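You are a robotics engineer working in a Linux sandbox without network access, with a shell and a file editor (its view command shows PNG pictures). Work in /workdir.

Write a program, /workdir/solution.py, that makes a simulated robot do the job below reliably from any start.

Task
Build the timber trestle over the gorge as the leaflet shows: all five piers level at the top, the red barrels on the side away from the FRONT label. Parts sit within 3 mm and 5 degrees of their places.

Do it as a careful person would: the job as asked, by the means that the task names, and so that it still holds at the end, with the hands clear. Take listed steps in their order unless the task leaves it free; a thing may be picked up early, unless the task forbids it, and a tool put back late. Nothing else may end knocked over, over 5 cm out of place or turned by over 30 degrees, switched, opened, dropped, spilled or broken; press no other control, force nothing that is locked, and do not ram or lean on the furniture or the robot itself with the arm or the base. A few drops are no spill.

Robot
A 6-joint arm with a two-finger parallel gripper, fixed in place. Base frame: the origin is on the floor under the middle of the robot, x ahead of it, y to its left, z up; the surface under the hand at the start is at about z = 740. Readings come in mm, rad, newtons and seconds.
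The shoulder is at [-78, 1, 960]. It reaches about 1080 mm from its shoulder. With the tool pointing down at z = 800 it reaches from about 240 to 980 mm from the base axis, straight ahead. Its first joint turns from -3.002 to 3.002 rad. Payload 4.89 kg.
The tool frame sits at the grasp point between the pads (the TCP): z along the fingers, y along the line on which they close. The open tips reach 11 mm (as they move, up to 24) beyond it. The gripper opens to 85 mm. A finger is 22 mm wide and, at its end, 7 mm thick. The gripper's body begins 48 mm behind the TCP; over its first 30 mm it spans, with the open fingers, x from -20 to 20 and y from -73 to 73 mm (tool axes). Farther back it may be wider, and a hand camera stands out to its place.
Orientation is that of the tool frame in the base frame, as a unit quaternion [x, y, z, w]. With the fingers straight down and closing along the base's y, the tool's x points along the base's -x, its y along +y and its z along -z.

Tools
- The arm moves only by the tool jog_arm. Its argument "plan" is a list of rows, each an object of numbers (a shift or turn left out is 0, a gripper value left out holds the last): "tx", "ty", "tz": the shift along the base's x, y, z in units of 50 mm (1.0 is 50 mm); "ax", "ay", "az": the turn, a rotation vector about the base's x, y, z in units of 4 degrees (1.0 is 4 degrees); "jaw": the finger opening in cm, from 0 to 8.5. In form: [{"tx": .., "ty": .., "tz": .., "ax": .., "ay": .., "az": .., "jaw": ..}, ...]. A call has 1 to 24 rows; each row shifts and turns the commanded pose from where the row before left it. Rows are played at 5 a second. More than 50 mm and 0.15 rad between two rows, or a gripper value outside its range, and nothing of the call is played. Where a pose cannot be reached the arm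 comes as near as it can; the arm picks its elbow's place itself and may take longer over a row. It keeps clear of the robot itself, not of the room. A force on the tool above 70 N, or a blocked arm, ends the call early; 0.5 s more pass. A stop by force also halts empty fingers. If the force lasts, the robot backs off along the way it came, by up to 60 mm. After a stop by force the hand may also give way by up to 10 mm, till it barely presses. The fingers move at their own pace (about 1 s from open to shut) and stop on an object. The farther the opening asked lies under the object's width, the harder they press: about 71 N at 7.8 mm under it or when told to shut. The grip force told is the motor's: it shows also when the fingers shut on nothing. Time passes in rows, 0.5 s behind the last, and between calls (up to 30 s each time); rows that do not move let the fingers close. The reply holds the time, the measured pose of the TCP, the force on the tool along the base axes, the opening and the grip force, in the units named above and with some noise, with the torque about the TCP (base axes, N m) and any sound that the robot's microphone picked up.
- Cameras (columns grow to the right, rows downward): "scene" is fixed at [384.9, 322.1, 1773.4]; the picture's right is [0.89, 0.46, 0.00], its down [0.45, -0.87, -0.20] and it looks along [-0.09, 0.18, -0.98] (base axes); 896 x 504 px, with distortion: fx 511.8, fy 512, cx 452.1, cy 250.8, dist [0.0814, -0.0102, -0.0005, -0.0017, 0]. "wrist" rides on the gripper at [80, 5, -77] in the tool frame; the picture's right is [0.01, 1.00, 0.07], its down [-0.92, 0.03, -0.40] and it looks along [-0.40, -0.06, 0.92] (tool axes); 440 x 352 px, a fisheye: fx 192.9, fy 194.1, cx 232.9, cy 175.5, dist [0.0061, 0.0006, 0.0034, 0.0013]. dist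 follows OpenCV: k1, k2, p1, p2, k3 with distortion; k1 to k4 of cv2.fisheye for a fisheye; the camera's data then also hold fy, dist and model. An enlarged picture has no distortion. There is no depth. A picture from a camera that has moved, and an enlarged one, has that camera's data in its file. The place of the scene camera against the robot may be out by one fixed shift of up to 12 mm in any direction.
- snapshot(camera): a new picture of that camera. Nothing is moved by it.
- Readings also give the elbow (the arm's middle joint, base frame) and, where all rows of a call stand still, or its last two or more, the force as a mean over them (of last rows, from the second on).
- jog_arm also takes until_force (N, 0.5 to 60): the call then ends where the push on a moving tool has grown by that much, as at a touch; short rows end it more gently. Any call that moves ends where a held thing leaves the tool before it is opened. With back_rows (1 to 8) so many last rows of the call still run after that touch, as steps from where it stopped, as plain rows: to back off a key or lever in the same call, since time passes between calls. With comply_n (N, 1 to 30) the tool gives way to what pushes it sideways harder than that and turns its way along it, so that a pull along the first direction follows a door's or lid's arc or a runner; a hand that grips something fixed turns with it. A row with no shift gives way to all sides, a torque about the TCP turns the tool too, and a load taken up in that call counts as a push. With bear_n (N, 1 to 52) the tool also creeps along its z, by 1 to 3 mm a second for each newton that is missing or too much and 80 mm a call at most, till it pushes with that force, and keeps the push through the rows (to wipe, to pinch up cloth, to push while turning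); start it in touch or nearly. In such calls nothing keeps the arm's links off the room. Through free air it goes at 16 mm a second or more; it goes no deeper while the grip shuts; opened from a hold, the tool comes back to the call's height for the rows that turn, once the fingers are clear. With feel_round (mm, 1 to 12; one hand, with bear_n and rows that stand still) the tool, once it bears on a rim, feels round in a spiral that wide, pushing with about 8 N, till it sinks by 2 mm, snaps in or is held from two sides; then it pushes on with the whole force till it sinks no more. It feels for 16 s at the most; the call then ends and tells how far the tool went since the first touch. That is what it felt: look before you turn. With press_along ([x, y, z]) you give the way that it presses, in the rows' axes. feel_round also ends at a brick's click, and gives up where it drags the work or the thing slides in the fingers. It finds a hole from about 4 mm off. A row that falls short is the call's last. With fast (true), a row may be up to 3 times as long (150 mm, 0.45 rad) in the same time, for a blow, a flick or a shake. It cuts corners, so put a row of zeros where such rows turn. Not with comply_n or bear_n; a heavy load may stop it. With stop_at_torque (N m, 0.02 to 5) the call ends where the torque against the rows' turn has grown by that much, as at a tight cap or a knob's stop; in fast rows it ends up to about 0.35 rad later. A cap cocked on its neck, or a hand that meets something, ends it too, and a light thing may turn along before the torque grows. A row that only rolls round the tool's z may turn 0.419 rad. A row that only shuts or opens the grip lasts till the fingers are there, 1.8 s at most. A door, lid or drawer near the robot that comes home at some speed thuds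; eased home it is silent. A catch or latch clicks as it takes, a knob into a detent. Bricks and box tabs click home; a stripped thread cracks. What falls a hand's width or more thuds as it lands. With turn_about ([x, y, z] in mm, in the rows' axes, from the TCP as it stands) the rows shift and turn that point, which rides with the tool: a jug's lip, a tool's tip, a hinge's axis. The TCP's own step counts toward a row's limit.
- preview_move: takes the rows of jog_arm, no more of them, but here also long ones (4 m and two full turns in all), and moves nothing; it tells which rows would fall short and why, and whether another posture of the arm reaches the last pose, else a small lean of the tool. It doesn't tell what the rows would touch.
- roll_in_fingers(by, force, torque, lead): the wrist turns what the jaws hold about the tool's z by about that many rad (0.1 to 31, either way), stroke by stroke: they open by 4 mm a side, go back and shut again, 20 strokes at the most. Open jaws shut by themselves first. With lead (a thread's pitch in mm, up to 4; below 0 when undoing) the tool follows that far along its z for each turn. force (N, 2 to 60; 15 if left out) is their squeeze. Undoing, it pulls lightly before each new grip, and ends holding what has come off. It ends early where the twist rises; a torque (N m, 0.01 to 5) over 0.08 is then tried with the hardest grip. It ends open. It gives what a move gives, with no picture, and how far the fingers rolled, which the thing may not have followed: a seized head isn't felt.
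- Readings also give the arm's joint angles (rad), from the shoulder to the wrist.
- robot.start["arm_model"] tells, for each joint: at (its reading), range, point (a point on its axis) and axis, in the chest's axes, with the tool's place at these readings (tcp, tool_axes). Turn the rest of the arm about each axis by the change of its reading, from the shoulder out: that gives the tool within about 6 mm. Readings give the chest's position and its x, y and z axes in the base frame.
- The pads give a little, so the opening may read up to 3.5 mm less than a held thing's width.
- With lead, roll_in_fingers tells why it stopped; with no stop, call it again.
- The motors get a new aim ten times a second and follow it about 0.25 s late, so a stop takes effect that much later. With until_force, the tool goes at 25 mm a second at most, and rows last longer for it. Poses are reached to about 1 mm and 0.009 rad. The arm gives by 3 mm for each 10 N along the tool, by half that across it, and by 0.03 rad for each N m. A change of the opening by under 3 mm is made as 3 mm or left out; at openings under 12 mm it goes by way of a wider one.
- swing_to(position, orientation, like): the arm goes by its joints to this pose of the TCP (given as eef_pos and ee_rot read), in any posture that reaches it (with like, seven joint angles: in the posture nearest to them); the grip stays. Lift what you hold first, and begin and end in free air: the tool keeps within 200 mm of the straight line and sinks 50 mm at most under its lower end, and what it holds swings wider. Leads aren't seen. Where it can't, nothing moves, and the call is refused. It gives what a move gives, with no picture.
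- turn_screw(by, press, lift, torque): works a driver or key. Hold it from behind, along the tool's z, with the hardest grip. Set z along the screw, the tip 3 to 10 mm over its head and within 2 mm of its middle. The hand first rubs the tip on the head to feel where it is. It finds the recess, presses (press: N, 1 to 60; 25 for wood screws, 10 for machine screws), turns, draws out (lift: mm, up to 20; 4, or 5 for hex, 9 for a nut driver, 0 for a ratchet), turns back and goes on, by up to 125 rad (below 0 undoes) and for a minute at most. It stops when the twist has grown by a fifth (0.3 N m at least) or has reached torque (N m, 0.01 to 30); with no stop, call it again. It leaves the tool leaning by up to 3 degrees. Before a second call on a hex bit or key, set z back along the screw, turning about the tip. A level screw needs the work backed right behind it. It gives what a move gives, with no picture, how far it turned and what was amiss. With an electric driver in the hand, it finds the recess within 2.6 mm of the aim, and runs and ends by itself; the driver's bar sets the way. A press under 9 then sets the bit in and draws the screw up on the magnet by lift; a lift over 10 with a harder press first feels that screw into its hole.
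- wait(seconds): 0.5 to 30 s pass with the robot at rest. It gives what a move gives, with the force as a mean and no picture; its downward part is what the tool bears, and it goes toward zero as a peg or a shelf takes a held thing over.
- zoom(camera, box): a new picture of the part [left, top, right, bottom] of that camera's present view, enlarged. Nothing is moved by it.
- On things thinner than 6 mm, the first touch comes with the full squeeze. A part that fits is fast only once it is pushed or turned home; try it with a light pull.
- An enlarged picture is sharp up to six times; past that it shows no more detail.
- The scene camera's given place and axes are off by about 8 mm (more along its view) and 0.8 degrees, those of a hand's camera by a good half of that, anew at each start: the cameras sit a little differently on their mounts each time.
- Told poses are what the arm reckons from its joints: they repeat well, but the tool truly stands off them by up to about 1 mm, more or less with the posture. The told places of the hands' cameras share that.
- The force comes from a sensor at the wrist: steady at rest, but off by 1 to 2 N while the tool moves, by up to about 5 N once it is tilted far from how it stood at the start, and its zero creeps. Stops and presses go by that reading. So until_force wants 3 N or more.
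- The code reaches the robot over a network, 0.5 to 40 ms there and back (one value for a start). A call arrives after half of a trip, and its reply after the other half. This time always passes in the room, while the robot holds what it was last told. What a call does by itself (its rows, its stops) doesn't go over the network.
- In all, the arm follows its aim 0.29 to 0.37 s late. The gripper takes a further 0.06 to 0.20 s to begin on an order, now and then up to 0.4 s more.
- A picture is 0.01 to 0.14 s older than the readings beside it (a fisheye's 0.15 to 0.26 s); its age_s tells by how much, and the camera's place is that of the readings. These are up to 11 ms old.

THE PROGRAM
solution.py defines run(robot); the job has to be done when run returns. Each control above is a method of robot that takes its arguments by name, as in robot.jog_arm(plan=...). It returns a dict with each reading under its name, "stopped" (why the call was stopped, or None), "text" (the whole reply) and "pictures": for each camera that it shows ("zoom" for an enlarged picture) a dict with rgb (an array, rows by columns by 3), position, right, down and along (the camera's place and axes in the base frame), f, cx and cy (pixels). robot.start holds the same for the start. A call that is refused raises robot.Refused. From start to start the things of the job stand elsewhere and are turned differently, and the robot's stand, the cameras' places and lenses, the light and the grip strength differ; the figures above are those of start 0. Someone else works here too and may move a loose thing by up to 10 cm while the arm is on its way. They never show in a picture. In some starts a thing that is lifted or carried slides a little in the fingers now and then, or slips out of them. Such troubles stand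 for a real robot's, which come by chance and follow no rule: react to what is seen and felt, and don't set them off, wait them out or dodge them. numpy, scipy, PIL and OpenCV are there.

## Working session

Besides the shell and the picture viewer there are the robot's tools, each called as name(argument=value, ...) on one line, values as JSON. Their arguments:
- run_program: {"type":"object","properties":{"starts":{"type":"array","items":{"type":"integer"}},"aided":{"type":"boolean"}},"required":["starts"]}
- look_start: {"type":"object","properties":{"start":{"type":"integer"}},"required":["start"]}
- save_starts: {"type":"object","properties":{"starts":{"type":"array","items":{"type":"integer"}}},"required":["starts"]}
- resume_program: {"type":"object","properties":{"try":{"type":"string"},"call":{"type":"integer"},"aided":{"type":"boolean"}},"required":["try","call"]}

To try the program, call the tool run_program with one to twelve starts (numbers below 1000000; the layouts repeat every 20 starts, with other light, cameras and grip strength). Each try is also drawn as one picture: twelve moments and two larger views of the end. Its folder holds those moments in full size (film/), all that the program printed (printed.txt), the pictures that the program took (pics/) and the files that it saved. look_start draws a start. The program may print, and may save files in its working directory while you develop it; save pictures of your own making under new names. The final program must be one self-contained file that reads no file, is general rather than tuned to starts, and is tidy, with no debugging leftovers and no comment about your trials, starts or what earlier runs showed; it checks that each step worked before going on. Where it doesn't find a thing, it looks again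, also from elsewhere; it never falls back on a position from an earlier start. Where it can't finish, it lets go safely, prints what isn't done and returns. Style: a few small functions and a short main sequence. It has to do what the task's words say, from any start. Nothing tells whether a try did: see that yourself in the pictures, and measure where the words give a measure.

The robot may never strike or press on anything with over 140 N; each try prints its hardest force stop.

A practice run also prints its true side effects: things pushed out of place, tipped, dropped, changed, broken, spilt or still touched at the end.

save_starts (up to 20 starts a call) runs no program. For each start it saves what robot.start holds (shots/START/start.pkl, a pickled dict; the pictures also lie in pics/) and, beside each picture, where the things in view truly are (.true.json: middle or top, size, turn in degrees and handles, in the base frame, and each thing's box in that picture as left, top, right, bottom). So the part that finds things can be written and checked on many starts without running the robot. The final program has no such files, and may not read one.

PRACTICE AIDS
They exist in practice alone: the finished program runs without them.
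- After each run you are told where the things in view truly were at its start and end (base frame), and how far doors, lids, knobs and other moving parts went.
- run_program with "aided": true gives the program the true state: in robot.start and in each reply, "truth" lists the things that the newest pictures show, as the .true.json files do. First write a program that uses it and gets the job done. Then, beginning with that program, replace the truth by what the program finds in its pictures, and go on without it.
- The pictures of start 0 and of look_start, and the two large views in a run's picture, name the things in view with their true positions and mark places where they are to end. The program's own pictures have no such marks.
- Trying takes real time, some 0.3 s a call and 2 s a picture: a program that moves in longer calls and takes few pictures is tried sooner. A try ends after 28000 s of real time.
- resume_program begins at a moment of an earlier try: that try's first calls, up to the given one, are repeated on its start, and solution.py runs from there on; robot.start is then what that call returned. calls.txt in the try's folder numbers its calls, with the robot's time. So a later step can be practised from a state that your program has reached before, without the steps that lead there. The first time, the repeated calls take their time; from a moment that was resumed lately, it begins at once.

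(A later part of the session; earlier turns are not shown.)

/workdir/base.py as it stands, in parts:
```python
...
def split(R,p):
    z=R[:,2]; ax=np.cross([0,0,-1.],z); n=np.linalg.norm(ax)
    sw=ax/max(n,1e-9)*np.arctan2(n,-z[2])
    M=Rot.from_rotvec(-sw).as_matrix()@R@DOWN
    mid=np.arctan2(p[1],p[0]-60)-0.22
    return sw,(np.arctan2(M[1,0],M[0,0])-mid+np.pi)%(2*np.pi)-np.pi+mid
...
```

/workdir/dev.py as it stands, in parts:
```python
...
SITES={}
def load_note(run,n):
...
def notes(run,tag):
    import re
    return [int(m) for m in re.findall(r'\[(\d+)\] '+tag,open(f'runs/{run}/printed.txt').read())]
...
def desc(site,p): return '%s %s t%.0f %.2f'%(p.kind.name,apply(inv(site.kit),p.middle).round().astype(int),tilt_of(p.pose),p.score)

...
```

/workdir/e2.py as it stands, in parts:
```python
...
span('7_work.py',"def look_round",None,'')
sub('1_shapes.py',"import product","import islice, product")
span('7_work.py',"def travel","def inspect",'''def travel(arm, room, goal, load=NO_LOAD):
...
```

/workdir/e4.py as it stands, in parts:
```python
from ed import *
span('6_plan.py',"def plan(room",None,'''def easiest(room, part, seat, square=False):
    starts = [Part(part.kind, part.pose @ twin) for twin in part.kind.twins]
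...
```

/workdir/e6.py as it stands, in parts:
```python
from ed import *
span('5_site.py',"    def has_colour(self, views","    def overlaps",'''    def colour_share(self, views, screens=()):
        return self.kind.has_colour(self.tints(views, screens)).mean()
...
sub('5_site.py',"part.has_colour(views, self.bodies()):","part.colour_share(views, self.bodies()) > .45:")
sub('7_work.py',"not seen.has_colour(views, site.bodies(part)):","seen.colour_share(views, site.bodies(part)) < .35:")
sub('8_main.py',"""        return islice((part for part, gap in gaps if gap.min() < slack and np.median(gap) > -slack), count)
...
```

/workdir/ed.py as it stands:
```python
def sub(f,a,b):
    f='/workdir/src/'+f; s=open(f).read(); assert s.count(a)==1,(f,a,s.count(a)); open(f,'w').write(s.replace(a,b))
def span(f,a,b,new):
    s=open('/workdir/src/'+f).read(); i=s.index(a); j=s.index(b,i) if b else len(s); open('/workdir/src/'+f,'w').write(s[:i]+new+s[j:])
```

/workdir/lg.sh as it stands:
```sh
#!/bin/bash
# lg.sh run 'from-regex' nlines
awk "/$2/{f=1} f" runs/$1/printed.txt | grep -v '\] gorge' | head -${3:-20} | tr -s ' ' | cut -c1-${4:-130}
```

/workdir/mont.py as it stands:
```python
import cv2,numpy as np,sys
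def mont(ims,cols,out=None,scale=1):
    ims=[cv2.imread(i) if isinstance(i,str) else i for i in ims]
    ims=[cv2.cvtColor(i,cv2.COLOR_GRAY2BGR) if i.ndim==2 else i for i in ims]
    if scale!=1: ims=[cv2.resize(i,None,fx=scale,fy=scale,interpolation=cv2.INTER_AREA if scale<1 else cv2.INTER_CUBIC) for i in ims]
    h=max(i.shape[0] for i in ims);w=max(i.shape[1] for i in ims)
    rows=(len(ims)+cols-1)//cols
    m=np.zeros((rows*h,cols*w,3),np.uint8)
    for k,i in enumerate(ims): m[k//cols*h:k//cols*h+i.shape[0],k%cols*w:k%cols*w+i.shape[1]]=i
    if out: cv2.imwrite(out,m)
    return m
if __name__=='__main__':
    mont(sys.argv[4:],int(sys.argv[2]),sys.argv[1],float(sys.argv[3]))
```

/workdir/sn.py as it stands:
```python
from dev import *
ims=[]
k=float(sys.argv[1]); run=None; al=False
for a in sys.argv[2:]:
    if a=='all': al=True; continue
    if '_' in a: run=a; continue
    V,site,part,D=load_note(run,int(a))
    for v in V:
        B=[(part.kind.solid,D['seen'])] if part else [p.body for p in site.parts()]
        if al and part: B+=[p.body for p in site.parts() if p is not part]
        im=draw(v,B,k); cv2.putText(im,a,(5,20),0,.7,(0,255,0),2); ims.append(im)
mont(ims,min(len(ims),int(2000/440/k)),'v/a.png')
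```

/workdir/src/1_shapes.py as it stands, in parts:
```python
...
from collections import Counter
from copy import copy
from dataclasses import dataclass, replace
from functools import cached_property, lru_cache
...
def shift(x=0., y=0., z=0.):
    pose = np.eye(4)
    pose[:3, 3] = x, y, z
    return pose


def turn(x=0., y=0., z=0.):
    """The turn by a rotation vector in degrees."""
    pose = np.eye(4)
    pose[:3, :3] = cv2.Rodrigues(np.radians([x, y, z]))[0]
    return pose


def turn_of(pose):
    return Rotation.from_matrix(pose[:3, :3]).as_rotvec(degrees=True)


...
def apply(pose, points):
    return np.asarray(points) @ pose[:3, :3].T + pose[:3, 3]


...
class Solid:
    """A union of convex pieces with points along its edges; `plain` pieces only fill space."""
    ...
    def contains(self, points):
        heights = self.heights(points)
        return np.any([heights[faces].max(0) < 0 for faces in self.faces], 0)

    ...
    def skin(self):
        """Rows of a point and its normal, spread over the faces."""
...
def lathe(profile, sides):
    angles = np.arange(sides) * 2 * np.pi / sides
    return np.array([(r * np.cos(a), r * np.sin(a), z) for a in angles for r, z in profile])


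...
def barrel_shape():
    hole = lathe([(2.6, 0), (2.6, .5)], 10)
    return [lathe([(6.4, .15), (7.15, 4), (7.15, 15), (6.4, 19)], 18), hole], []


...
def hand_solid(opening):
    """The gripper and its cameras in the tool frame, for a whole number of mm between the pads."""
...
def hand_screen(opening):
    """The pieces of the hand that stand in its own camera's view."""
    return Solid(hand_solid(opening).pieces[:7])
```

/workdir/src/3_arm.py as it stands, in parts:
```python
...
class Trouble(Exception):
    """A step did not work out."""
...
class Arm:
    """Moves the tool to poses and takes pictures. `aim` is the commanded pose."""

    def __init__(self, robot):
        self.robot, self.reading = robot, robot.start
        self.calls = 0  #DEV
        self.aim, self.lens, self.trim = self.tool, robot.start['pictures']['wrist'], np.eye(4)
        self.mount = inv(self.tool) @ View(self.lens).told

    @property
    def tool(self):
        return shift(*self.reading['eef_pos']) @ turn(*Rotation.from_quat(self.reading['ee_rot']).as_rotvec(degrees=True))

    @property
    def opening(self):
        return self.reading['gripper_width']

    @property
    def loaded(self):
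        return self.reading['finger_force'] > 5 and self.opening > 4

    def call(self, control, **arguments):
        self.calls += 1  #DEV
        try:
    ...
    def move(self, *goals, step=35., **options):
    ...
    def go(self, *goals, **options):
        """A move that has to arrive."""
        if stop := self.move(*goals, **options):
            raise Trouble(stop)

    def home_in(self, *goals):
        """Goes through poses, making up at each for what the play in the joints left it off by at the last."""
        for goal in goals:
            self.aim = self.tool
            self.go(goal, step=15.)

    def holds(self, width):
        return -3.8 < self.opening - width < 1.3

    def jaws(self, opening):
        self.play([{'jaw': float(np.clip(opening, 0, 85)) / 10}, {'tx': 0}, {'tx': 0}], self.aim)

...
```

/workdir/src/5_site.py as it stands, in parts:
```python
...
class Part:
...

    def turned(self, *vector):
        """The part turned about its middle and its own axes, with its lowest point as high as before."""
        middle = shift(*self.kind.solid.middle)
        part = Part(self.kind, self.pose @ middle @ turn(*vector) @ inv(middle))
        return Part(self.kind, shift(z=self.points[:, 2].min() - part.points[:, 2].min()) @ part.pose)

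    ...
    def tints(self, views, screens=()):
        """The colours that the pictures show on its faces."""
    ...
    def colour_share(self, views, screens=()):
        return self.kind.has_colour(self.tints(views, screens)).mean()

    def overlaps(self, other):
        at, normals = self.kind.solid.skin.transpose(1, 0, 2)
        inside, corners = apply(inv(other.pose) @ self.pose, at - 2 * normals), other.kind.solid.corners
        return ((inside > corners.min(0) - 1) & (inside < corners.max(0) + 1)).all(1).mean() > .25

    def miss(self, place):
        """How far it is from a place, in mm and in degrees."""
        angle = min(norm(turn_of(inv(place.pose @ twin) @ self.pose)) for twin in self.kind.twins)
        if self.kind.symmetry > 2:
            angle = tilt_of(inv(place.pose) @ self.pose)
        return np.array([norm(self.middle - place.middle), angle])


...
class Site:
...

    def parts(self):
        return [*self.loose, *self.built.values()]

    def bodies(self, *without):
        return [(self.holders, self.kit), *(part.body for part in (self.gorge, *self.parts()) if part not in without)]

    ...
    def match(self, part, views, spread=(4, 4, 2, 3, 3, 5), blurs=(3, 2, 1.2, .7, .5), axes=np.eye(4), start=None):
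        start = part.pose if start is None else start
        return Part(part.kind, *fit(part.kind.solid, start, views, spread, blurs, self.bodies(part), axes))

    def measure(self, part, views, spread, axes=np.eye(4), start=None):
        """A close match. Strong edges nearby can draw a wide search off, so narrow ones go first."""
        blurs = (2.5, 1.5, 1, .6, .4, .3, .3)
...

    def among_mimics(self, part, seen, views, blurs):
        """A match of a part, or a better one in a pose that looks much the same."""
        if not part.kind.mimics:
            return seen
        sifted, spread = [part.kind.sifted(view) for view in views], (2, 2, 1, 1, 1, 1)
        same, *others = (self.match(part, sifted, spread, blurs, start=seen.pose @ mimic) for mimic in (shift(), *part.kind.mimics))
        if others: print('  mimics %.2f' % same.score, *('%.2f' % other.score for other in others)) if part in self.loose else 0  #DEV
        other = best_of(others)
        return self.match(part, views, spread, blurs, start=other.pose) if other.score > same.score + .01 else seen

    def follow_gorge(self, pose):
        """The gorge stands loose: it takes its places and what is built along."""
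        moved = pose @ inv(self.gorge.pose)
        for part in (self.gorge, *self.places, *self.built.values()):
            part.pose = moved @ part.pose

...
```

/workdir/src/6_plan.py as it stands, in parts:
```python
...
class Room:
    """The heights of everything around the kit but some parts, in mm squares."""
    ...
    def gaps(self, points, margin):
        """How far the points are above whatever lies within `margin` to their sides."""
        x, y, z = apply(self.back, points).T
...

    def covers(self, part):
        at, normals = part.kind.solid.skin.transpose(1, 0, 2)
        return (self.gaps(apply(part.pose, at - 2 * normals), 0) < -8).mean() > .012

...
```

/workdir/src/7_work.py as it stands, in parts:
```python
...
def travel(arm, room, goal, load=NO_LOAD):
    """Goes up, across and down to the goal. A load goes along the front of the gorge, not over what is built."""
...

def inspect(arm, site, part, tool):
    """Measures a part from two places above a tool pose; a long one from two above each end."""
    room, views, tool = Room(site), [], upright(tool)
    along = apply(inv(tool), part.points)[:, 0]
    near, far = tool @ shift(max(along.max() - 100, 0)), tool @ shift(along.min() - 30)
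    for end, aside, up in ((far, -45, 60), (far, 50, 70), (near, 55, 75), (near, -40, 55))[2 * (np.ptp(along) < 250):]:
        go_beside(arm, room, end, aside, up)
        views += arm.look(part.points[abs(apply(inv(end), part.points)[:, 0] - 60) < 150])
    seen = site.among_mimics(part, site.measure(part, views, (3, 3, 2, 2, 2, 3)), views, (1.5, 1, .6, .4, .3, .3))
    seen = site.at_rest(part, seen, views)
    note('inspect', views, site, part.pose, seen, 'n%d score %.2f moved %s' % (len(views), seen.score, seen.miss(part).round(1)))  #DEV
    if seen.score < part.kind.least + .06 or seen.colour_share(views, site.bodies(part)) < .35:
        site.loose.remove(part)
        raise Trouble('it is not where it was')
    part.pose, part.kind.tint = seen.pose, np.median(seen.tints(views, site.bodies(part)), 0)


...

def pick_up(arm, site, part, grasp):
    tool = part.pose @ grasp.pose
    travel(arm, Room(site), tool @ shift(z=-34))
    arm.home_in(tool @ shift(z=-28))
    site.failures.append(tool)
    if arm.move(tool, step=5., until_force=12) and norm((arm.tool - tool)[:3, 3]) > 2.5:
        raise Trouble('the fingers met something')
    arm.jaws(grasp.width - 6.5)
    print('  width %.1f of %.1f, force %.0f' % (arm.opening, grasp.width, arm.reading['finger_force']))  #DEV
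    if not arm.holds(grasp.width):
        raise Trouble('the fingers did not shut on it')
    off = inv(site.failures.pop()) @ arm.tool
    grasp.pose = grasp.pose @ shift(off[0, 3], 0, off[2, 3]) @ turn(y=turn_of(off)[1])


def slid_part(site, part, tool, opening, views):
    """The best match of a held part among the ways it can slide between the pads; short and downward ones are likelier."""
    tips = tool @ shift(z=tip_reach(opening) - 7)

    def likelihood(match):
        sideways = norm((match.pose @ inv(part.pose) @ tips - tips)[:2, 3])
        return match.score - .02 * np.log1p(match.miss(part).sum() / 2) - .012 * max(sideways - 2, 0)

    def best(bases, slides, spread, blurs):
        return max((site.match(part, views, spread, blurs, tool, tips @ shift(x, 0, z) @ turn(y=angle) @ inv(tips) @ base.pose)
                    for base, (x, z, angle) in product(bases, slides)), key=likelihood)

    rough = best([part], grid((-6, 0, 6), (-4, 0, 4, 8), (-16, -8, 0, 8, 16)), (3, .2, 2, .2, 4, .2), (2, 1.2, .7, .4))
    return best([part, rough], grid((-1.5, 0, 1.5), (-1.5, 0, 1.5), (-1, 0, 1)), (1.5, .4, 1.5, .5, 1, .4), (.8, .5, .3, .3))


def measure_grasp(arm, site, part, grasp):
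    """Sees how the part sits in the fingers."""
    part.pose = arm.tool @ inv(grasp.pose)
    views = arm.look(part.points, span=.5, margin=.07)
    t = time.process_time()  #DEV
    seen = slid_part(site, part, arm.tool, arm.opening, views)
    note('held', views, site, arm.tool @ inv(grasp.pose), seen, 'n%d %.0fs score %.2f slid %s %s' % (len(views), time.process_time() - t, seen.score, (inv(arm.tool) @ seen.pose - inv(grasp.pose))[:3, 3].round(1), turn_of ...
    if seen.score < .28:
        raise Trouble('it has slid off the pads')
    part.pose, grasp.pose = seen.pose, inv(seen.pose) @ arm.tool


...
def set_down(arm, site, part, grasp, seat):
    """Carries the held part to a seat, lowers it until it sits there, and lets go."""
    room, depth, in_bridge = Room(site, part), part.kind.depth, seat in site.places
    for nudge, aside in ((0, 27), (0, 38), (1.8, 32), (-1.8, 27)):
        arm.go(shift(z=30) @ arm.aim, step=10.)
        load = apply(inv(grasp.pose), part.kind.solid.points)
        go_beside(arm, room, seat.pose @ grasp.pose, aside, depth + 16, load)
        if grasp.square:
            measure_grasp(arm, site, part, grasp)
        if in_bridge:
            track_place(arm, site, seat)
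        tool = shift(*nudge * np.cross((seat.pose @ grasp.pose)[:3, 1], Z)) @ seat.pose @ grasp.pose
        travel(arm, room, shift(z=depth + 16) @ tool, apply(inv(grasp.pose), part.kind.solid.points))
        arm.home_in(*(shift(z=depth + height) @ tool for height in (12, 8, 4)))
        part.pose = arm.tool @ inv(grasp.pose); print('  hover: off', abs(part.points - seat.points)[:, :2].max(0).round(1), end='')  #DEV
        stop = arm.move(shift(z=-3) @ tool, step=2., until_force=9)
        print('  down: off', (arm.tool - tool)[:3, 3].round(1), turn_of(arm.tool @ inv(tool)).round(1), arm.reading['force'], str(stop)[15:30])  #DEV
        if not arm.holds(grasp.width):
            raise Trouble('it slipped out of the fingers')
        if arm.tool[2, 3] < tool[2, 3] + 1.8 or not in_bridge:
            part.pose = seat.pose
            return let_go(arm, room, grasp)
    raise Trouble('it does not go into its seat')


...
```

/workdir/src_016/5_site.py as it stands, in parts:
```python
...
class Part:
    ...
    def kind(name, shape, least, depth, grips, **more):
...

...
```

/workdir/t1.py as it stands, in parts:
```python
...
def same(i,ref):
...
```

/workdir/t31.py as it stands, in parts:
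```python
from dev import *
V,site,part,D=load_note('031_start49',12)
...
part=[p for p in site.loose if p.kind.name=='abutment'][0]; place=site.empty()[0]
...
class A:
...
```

```bash
cd /workdir && ./lg.sh 031_start46 '\[6[0-9]\]' 75 130 | sed 's/hover/h/; s/: the force.*//' | grep -v 'call \|gorge in\|survey'; tail -c 700 runs/031_start46/printed.txt
```

```text
 [60] inspect n8 score 0.69 moved [5.3 0.1]
 plan: width 9.8 cost 0.0 at [-82. 0. 3.] lean 0 -> 0, to place [0. 0.]
 mimics 0.77 0.76 0.66 0.77 0.76 0.66 0.64 0.77 0.77
 [61] inspect n8 score 0.75 moved [0.7 0.1]
 width 9.7 of 9.8, force 62
 [62] held n4 3s score 0.72 slid [2.1 0.5 5.6] [-0.3 4.7 -0.1]
 h: off [0.4 0.4] down: off [-0.4 0.6 1.7] [0.1 1. 0.2] [0.4, -2.2, 8.1] 
 mimics 0.71 0.64 0.64 0.71 0.72 0.73 0.64 0.71 0.71
 [64] inspect n7 score 0.71 moved [1.7 0.6]
 miss [1.4 0.6]
Next: the stringer
 t91 0.70 +11.2/12 t10 0.42 -8.5/12 t94 0.57 +4.8/12 t168 0.50 -7.5/12 [66] sides -> 91
 plan: width 11.7 cost 1.5 at [82. 1. 6.] lean 1 -> 69, to place [43. 21.]
 mimics 0.76 0.65 0.63 0.76 0.76 0.76 0.65 0.75 0.76
 [67] inspect n8 score 0.74 moved [0.7 0.7]
 width 11.6 of 11.7, force 62
 [68] held n4 3s score 0.63 slid [ 0.4 -0. -0.6] [-0.2 0.4 0.1]
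 h: off [0.5 0.8] down: off [-0.2 -0.1 -0.2] [0.6 0.2 0.3] [-0.4, 2.5, 3.3] 
 mimics 0.76 0.74 0.65 0.76 0.76 0.68 0.67 0.76 0.76
 [69] inspect n7 score 0.75 moved [0.7 0.8]
 miss [45.4 0.8]
Next: the stringer
 t0 0.65 +8.5/10 t89 0.44 -6.4/10 t180 0.69 +6.6/10 t77 0.44 -5.9/10 [70] sides -> 0
 plan: width 9.8 cost 1.5 at [82. 0. 6.] lean 0 -> 0, to place [0. 0.]
 mimics 0.77 0.67 0.66 0.77 0.77 0.76 0.67 0.76 0.76
 [71] inspect n8 score 0.77 moved [1. 0.3]
 width 9.7 of 9.8, force 64
 [72] held n4 3s score 0.68 slid [ 0.6 0.3 -1.8] [-0.4 0.6 -0. ]
 h: off [0.2 0.7] down: off [ 0. -0.1 1.5] [ 0.1 -0.4 0.2] [-0.6, -1.8, 7.2] 
 mimics 0.76 0.64 0.63 0.71 0.71 0.62 0.64 0.71 0.64
 [74] inspect n8 score 0.72 moved [1.1 0.3]
 miss [1.4 0.3]
Next: the deck
 plan: width 55.6 cost 1.0 at [20. 0. 3.] lean 1 -> 0, to place [0. 0.]
 mimics 0.70 0.64 0.60 0.63 0.65
 [76] inspect n4 score 0.70 moved [0.4 0.9]
 width 55.6 of 55.6, force 62
 [77] held n8 12s score 0.78 slid [-0.1 0.4 -0.3] [0.1 0.2 0. ]
 h: off [0.3 0.6] down: off [-0.1 0.1 -0. ] [-0.1 0.1 -0.3] [-0.2, -1.1, 6.0] 
 mimics 0.67 0.66 0.59 0.58 0.62
 [79] inspect n4 score 0.71 moved [0.4 0.3]
 miss [0.6 0.3]
Next: the deck
 plan: width 55.6 cost 1.5 at [1. 0. 6.] lean 16 -> 10, to place [0. 0.]
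 mimics 0.70 0.62 0.56 0.57 0.63
 [81] inspect n4 score 0.72 moved [0.8 0.5]
 width 55.6 of 55.6, force 55
 !! at [ 101. -136. 61.] 48.9 0.0 None
Trouble: stopped in row 20: the held thing left the tool; the commanded pose is now the measured one
 [83] close [ 104. -136. 42.]
missing [] [('deck', [158.0, -142.0, 6.0], 0, 0.7)]
Next: the deck
 plan: width 55.6 cost 0.0 at [0. 0. 3.] lean 0 -> 0, to place [0. 0.]
 mimics 0.68 0.65 0.56 0.57 0.61
 [84] inspect n4 score 0.75 moved [0.3 0.3]
 width 55.6 of 55.6, force 61
 [85] held n6 9s score 0.75 slid [ 0.1 0.4 -0.2] [-0.1 0.3 0.2]
 h: off [0.6 0.8] down: off [ 0.1 -0.2 0.1] [-0.2 0.2 0.2] [-0.3, -0.7, 6.2] 
 mimics 0.66 0.67 0.57 0.56 0.61
 [87] inspect n4 score 0.70 moved [9.3 0.4]
 miss [8.9 0.4]
Next: the deck
 plan: width 55.6 cost 0.0 at [0. 0. 3.] lean 0 -> 0, to place [0. 0.]
 mimics 0.67 0.69 0.59 0.59 0.68
 [89] inspect n4 score 0.71 moved [8.9 0.4]
 plan: width 55.6 cost 0.0 at [0. 0. 3.] lean 0 -> 0, to place [0. 0.]
 mimics 0.66 0.68 0.55 0.56 0.67
                                                                                                                                                                                                                                                                                      BUILT 13 ['abutment: it is not where it was @91', 'stringer: stopped in row 5: the held thing left the too @353', 'stringer: it does not go into its seat @503', 'stringer: stopped in row 5: the held thing left the too @568', 'deck: stopped in row 20: the held thing left the to @845', 'deck: it does not go into its seat @1038', 'deck: it could not be measured @1092', 'barrel: it does not go into its seat @1228'] t 1702
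```

```bash
cd /workdir && export OMP_NUM_THREADS=1 OPENBLAS_NUM_THREADS=1; python3 - <<'EOF'
from ed import *
sub('1_shapes.py','lathe([(6.4, .15), (7.15, 4), (7.15, 15), (6.4, 19)], 18)','lathe([(6.48, .15), (7.15, 4.4), (7.15, 14.7), (6.48, 19.15)], 18)')
sub('1_shapes.py','''    """The pieces of the hand that stand in its own camera's view."""
    return Solid(hand_solid(opening).pieces[:7])''','''    """The pieces of the hand that stand in its own camera's view, with a margin along the pads."""
    return Solid(hand_solid(opening - 2).pieces[:7])''')
EOF
python3 sn.py 1.1 031_start46 87 89; ./lg.sh 031_start46 '\[89\]' 45 130 | sed 's/hover/h/; s/: the force.*//' | grep -v 'call \|gorge in\|survey\|plan'
```

```text
 [89] inspect n4 score 0.71 moved [8.9 0.4]
 mimics 0.66 0.68 0.55 0.56 0.67
 [90] inspect n4 score 0.68 moved [9.1 0.3]
 mimics 0.59 0.60 0.53 0.55 0.59
 [91] inspect n4 score 0.62 moved [0.4 0.2]
 width 55.6 of 55.6, force 55
 [92] held n6 10s score 0.61 slid [ 0.2 0.4 -0. ] [-0.2 0.2 0.1]
 h: off [0.5 0.3] down: off [-0.2 0.8 7.5] [-0. -1. -0.1] [-0.7, -0.5, 1.8] 6
 [94] held n6 10s score 0.58 slid [-0.4 0. 0.3] [-0.2 -0.1 -0. ]
 h: off [0.3 0.6] down: off [0.2 0.3 7.6] [ 0.3 -0.8 -0.1] [-0.9, 0.1, 2.1] 7
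 [96] held n6 9s score 0.58 slid [ 0.3 0.4 -0.5] [-0.1 0. -0.1]
 h: off [1.7 1.9] down: off [0.7 0. 7.6] [ 0.2 -0.8 0.2] [0.1, -0.6, 1.6] 6
 [98] held n6 10s score 0.59 slid [ 0.1 -0.3 -0.1] [ 0. -0.2 -0.1]
 h: off [1.8 0.3] down: off [0.6 0.7 7.7] [ 0.3 -1. -0.1] [0.5, -0.5, 1.5] 6
 !! at [ 85. 0. 132.] 55.6 55.3 None
 [100] held n6 8s score 0.56 slid [-0.1 -0. -0. ] [-0. 0. 0.1]
 h: off [0.5 0.8] down: off [-0.3 0.7 0.2] [-0.2 0.2 0.2] [-0.3, 0.0, 6.1] 
Trouble: it does not go into its seat
missing [] []
Next: the deck
 mimics 0.52 0.50 0.43 0.44 0.53
 [102] inspect n4 score 0.55 moved [9.4 0.2]
 mimics 0.60 0.58 0.49 0.51 0.62
 [103] inspect n4 score 0.65 moved [9. 0.1]
 mimics 0.65 0.65 0.52 0.57 0.72
 [104] inspect n4 score 0.76 moved [9.2 0. ]
Trouble: it could not be measured
missing [] []
Next: the deck
 mimics 0.61 0.57 0.50 0.49 0.55
 [106] inspect n4 score 0.65 moved [0.9 0.2]
 width 55.6 of 55.6, force 62
 [107] held n6 9s score 0.75 slid [ 0.3 0.5 -0.7] [0.4 0.2 0.2]
```

View /workdir/v/a.png

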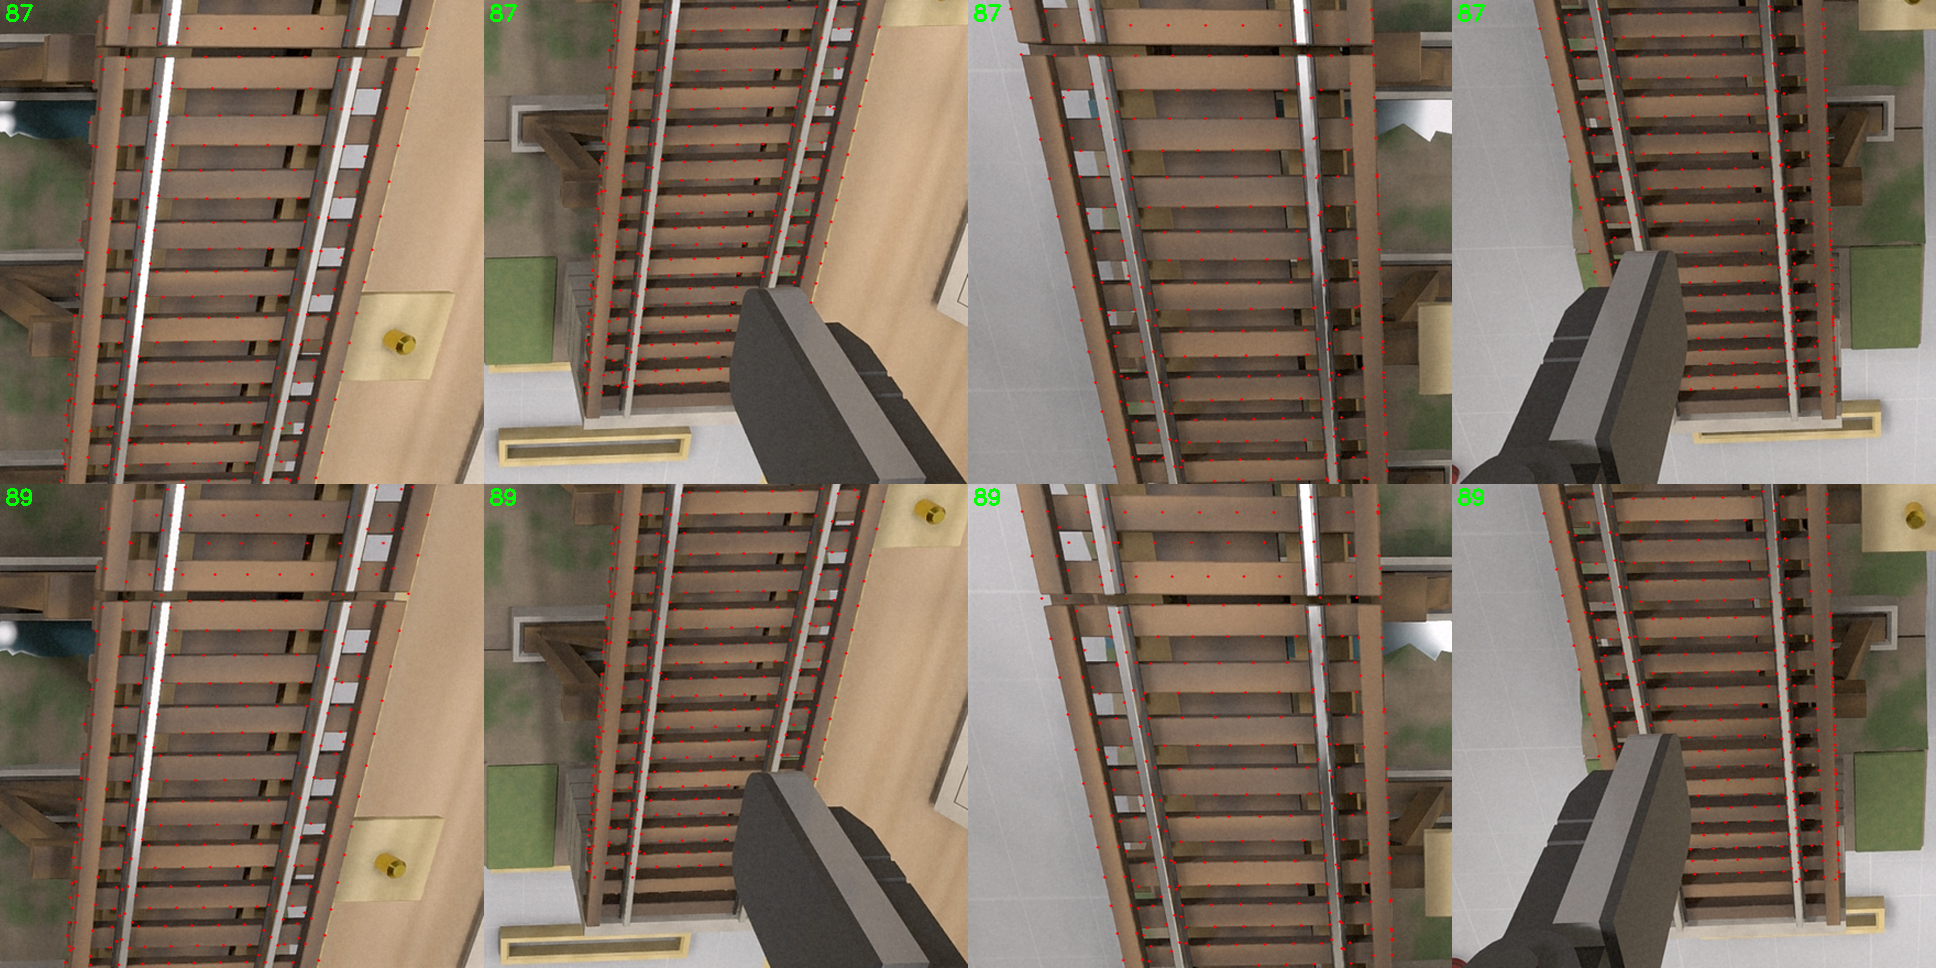

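```bash
cd /workdir && export OMP_NUM_THREADS=1 OPENBLAS_NUM_THREADS=1; grep -c "6.48\|opening - 2" src/1_shapes.py; python3 - <<'EOF'
from ed import *
span('5_site.py','    def among_mimics','    def follow_gorge','''    def clash(self, part, match):
        """The share of a part that would lie inside other things if a match of it were right."""
        return np.any([solid.contains(apply(inv(pose), match.flesh)) for solid, pose in self.bodies(part)], 0).mean()

    def among_mimics(self, part, seen, views, blurs):
        """A match of a part, or a better one in a pose that looks much the same."""
        if not part.kind.mimics:
            return seen
        sifted, spread = [part.kind.sifted(view) for view in views], (2, 2, 1, 1, 1, 1)
        for _ in range(3):
            same, *others = (self.match(part, sifted, spread, blurs, start=seen.pose @ mimic)
                             for mimic in (shift(), *part.kind.mimics))
            print('  mimics', *('%.2f' % (other.score - 4 * self.clash(part, other)) for other in (same, *others))) if part in self.loose else 0  #DEV
            best = max(same, *others, key=lambda match: match.score + .01 * (match is same) - 4 * self.clash(part, match))
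            if best is same or best.miss(same)[0] < 1:
                break
            seen = self.match(part, views, spread, blurs, start=best.pose)
        return seen

''')
sub('5_site.py','''    def turned(self, *vector):''','''    @property
    def flesh(self):
        """Points a little under its faces."""
        at, normals = self.kind.solid.skin.transpose(1, 0, 2)
        return apply(self.pose, at - 2 * normals)

    def turned(self, *vector):''')
sub('5_site.py','''        at, normals = self.kind.solid.skin.transpose(1, 0, 2)
        inside, corners = apply(inv(other.pose) @ self.pose, at - 2 * normals), other.kind.solid.corners
''','''        inside, corners = apply(inv(other.pose), self.flesh), other.kind.solid.corners
''')
sub('6_plan.py','''        at, normals = part.kind.solid.skin.transpose(1, 0, 2)
        return (self.gaps(apply(part.pose, at - 2 * normals), 0) < -8).mean() > .012''','''        return (self.gaps(part.flesh, 0) < -8).mean() > .012''')
span('3_arm.py','    def home_in','    def holds','''    def home_in(self, goal):
        """Goes to a pose and, while the play in the joints leaves the tool off it, makes up for half of that."""
        self.go(goal, step=5.)
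        for _ in range(5):
            if norm((self.tool - goal)[:3, 3] * (1, 1, .4)) > .5 or norm(turn_of(self.tool @ inv(goal))) > .5:
                self.aim = (goal + self.tool) / 2
                self.go(goal)

''')
sub('7_work.py','''    for nudge, aside in ((0, 27), (0, 38), (1.8, 32), (-1.8, 27)):
''','''    for aside, *nudge in ((27, 0, 0), (38, 0, 0), (32, 1.6, 0), (27, -1.6, 0), (38, 0, 1.2), (32, 0, -1.2)):
''')
sub('7_work.py','''        tool = shift(*nudge * np.cross((seat.pose @ grasp.pose)[:3, 1], Z)) @ seat.pose @ grasp.pose
        travel(arm, room, shift(z=depth + 16) @ tool, apply(inv(grasp.pose), part.kind.solid.points))
        arm.home_in(*(shift(z=depth + height) @ tool for height in (12, 8, 4)))
        part.pose = arm.tool @ inv(grasp.pose); print('  hover: off', abs(part.points - seat.points)[:, :2].max(0).round(1), end='')  #DEV
''','''        closing = (seat.pose @ grasp.pose)[:3, 1]
        tool = shift(*np.dot(nudge, [np.cross(closing, Z), closing])) @ seat.pose @ grasp.pose
        travel(arm, room, shift(z=depth + 16) @ tool, apply(inv(grasp.pose), part.kind.solid.points))
        arm.home_in(shift(z=depth + 5) @ tool)
        print('  hover: off', (arm.tool - tool)[:2, 3].round(1), end='')  #DEV
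''')
sub('7_work.py','tool[2, 3] + 1.8 or','tool[2, 3] + 3.6 or')
EOF
cat > t36.py <<'EOF'
from dev import *
import collections,os
for n in (87,89,90,102):
    V,site,p,D=load_note('031_start46',n); p.kind.tint=np.median(Part(p.kind,D['seen']).tints(V,site.bodies(p)),0)
    s=site.among_mimics(p, site.measure(p, V, (3, 3, 2, 2, 2, 3)), V, (1.5, 1, .6, .4, .3, .3)); print(n,desc(site,s))
R=collections.defaultdict(list)
for run in sorted(os.listdir('runs')):
    if run<'018' or run>'032': continue
    for h in notes(run,'held'):
        V,site,p,D=load_note(run,h); tool=D['views'][0]['tool'] if V else None
        if V: R[p.kind.name.split()[-1]].append((round(float(site.match(p,V,(1.5,.4,1.5,.5,1,.4),(.8,.5,.3,.3),tool,D['seen']).score),2),run[:3]+run[9:],h))
    SITES.clear()
for k,r in R.items(): print(k,len(r),sorted(r)[:14 if k=='barrel' else 5])
EOF
python3 t36.py
```

```text
2
  mimics 0.65 0.55 0.44 0.46 0.51
87 deck [ 85  -1 109] t0 0.68
  mimics 0.51 0.39 0.40 0.49 0.65
  mimics 0.65 0.51 0.49 0.42 0.54
89 deck [ 85  -1 108] t0 0.70
  mimics 0.42 0.25 0.25 0.39 0.53
  mimics 0.52 0.40 0.39 0.48 0.65
  mimics 0.65 0.52 0.48 0.41 0.52
90 deck [ 85  -1 109] t0 0.69
  mimics 0.52 0.51 0.43 0.45 0.54
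  mimics 0.55 0.52 0.45 0.48 0.57
  mimics 0.57 0.54 0.48 0.52 0.66
102 deck [-109 -176    6] t0 0.69
abutment 31 [(0.61, '02242', 13), (0.62, '03146', 16), (0.62, '03149', 8), (0.64, '02243', 13), (0.65, '0187', 8)]
stringer 34 [(0.64, '0188', 33), (0.66, '0218', 17), (0.67, '03146', 68), (0.68, '0185', 22), (0.68, '0187', 17)]
deck 27 [(0.56, '03146', 100), (0.57, '03146', 94), (0.57, '03146', 96), (0.58, '03146', 98), (0.6, '03146', 92)]
pier 56 [(0.47, '03153', 28), (0.5, '02245', 28), (0.5, '03146', 31), (0.51, '03153', 33), (0.52, '02245', 3)]
barrel 50 [(0.11, '02245', 73), (0.12, '02245', 75), (0.2, '03148', 83), (0.21, '03148', 81), (0.24, '03148', 75), (0.26, '03148', 77), (0.26, '03148', 79), (0.42, '0282', 8), (0.53, '0252', 24), (0.53, '0282', 10), (0.53, '03146', 136), (0.54, '0282', 4), (0.54, '03146', 115), (0.54, '03146', 130)]
```

```bash
cd /workdir && export OMP_NUM_THREADS=1 OPENBLAS_NUM_THREADS=1; cat > t37.py <<'EOF'
from dev import *
for run,n in (('031_start48',75),('031_start48',77),('031_start48',79),('031_start48',92),('022_start45',73),('028_start2',8)):
    V,site,p,D=load_note(run,n); d=D['views'][0]; s=slid_part(site,p,d['tool'],d['opening'],V); print(run,n,'%.2f %.2f'%(s.score,s.colour_share(V)),(inv(d['tool'])@(s.pose-p.pose))[:3,3].round(1))
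EOF
python3 t37.py; grep -n -B6 -A9 'did not shut' runs/031_start51/printed.txt | cut -c1-150 | head -24;  for r in 48 50 51 53; do tail -1 runs/031_start$r/printed.txt | tr -s ' '; done
```

```text
031_start48 75 0.23 0.01 [ 0.6 -0.  -4.3]
031_start48 77 0.26 0.30 [ 1.7  0.1 -7. ]
031_start48 79 0.26 0.34 [-0.2  0.1 -2.2]
031_start48 92 0.54 0.92 [ 0.  -0.5 -0.3]
022_start45 73 0.13 0.00 [ 0.5 -0.   0.4]
028_start2 8 0.44 0.93 [ 0.1 -0.  -0.6]
83-Next: the stringer
84-  call 260 t 472
85-  plan: width 9.7 cost 0.0 at [-82.   0.   3.] lean 0 -> 0, to place [0. 0.]
86-  mimics 0.87 0.87 0.71 0.87 0.87 0.87 0.70 0.87 0.87
87-  [37] inspect n8 score 0.86 moved [0.6 0.3]
88-  width 3.2 of 9.7, force 0
89:Trouble: the fingers did not shut on it
90-  [38] survey 
91-  gorge in survey 0.64 [1.  0.1]
92-  [39] close [108.  -1. 102.]
93-missing [] [('stringer', [-49.0, -79.0, 5.0], 10, 0.76)]
94-Next: the stringer
95-  call 330 t 547
96-   t1 0.73 +7.3/8   t96 0.49 -7.3/8   t179 0.71 +2.7/8   t75 0.50 -3.8/10  [40] sides -> 1
97-  plan: width 9.7 cost 0.0 at [-82.   0.   3.] lean 1 -> 0, to place [0. 0.]
98-  mimics 0.87 0.87 0.71 0.87 0.87 0.86 0.70 0.87 0.87
--
179-  [74] inspect n2 score 0.81 moved [0.5 0.1]
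180-  miss [0.5 0.1]
181-  [75] survey 
182-  gorge in survey 0.59 [0.4 0. ]
183-missing [] []
184-The trestle is built.
185:                                                                                                                                                  
 BUILT 13 ['deck: stopped in row 21: the held thing left the to @365', 'deck: it is not where it was @462', 'deck: stopped in row 18: the held thing left the to @528', 'deck: stopped in row 5: the held thing left the too @593', 'barrel: it does not go into its seat @762'] t 1229
 BUILT 13 ['stringer: stopped in row 6: the held thing left the too @284', 'stringer: stopped in row 13: the held thing left the to @410', 'stringer: it is not where it was @468'] t 1017
 BUILT 13 ['stringer: the fingers did not shut on it @277'] t 975
 BUILT 13 [] t 814
```

```bash
cd /workdir && python3 - <<'EOF'
from ed import *
sub('7_work.py','seen.score < .28','seen.score < .35')
sub('1_shapes.py','from copy import copy\n','from contextlib import contextmanager\nfrom copy import copy\n')
sub('5_site.py','''    def parts(self):
''','''    @contextmanager
    def trying(self, tool):
        try:
            yield
        except Trouble:
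            self.failures.append(tool)
            raise

    def parts(self):
''')
sub('7_work.py','''        inspect(arm, site, part, tool)
        if (part.miss''','''        with site.trying(tool):
            inspect(arm, site, part, tool)
        if (part.miss''')
span('7_work.py','def pick_up','def slid_part','''def pick_up(arm, site, part, grasp):
    tool = part.pose @ grasp.pose
    with site.trying(tool):
        travel(arm, Room(site), tool @ shift(z=-34))
        arm.home_in(tool @ shift(z=-28))
        if arm.move(tool, step=5., until_force=12) and norm((arm.tool - tool)[:3, 3]) > 2.5:
            raise Trouble('the fingers met something')
        arm.jaws(grasp.width - 6.5)
        print('  width %.1f of %.1f, force %.0f' % (arm.opening, grasp.width, arm.reading['finger_force']))  #DEV
        if not arm.holds(grasp.width):
            raise Trouble('the fingers did not shut on it')
    off = inv(tool) @ arm.tool
    grasp.pose = grasp.pose @ shift(off[0, 3], 0, off[2, 3]) @ turn(y=turn_of(off)[1])


''')
EOF
./opt.sh ""; OMP_NUM_THREADS=1 python3 t31.py | tail -11; cp -r src src_036
```

```text
1676 solution.py
 [ 0.0000e+00  0.0000e+00  0.0000e+00  1.0000e+00]] (array([10.97779914,  0.61050791,  0.        ]), np.float64(182.42690772693499), np.float64(86.55348447837747), np.float64(73.29499860508645))
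[-163.  451. 1059.] [ 95. 162.  20.] min [162.  20.]
[-163.  451. 1059.] [ 95. 162.  20.] min [162.  20.]
[-157.  316.  838.] [182.  91.  10.] min [ 91. -13.]
[-157.  316.  838.] [182.  91.  10.] min [91. 10.]

[-157.  316.  838.] [182.  91.  10.] min [91. 10.]
[-157.  316.  838.] [182.  91.  10.] min [91. 10.]
[-138.  376.  836.] [182.  86.  47.] min [86. 10.]
[-138.  376.  836.] [182.  86.  47.] min [86. 47.]
```

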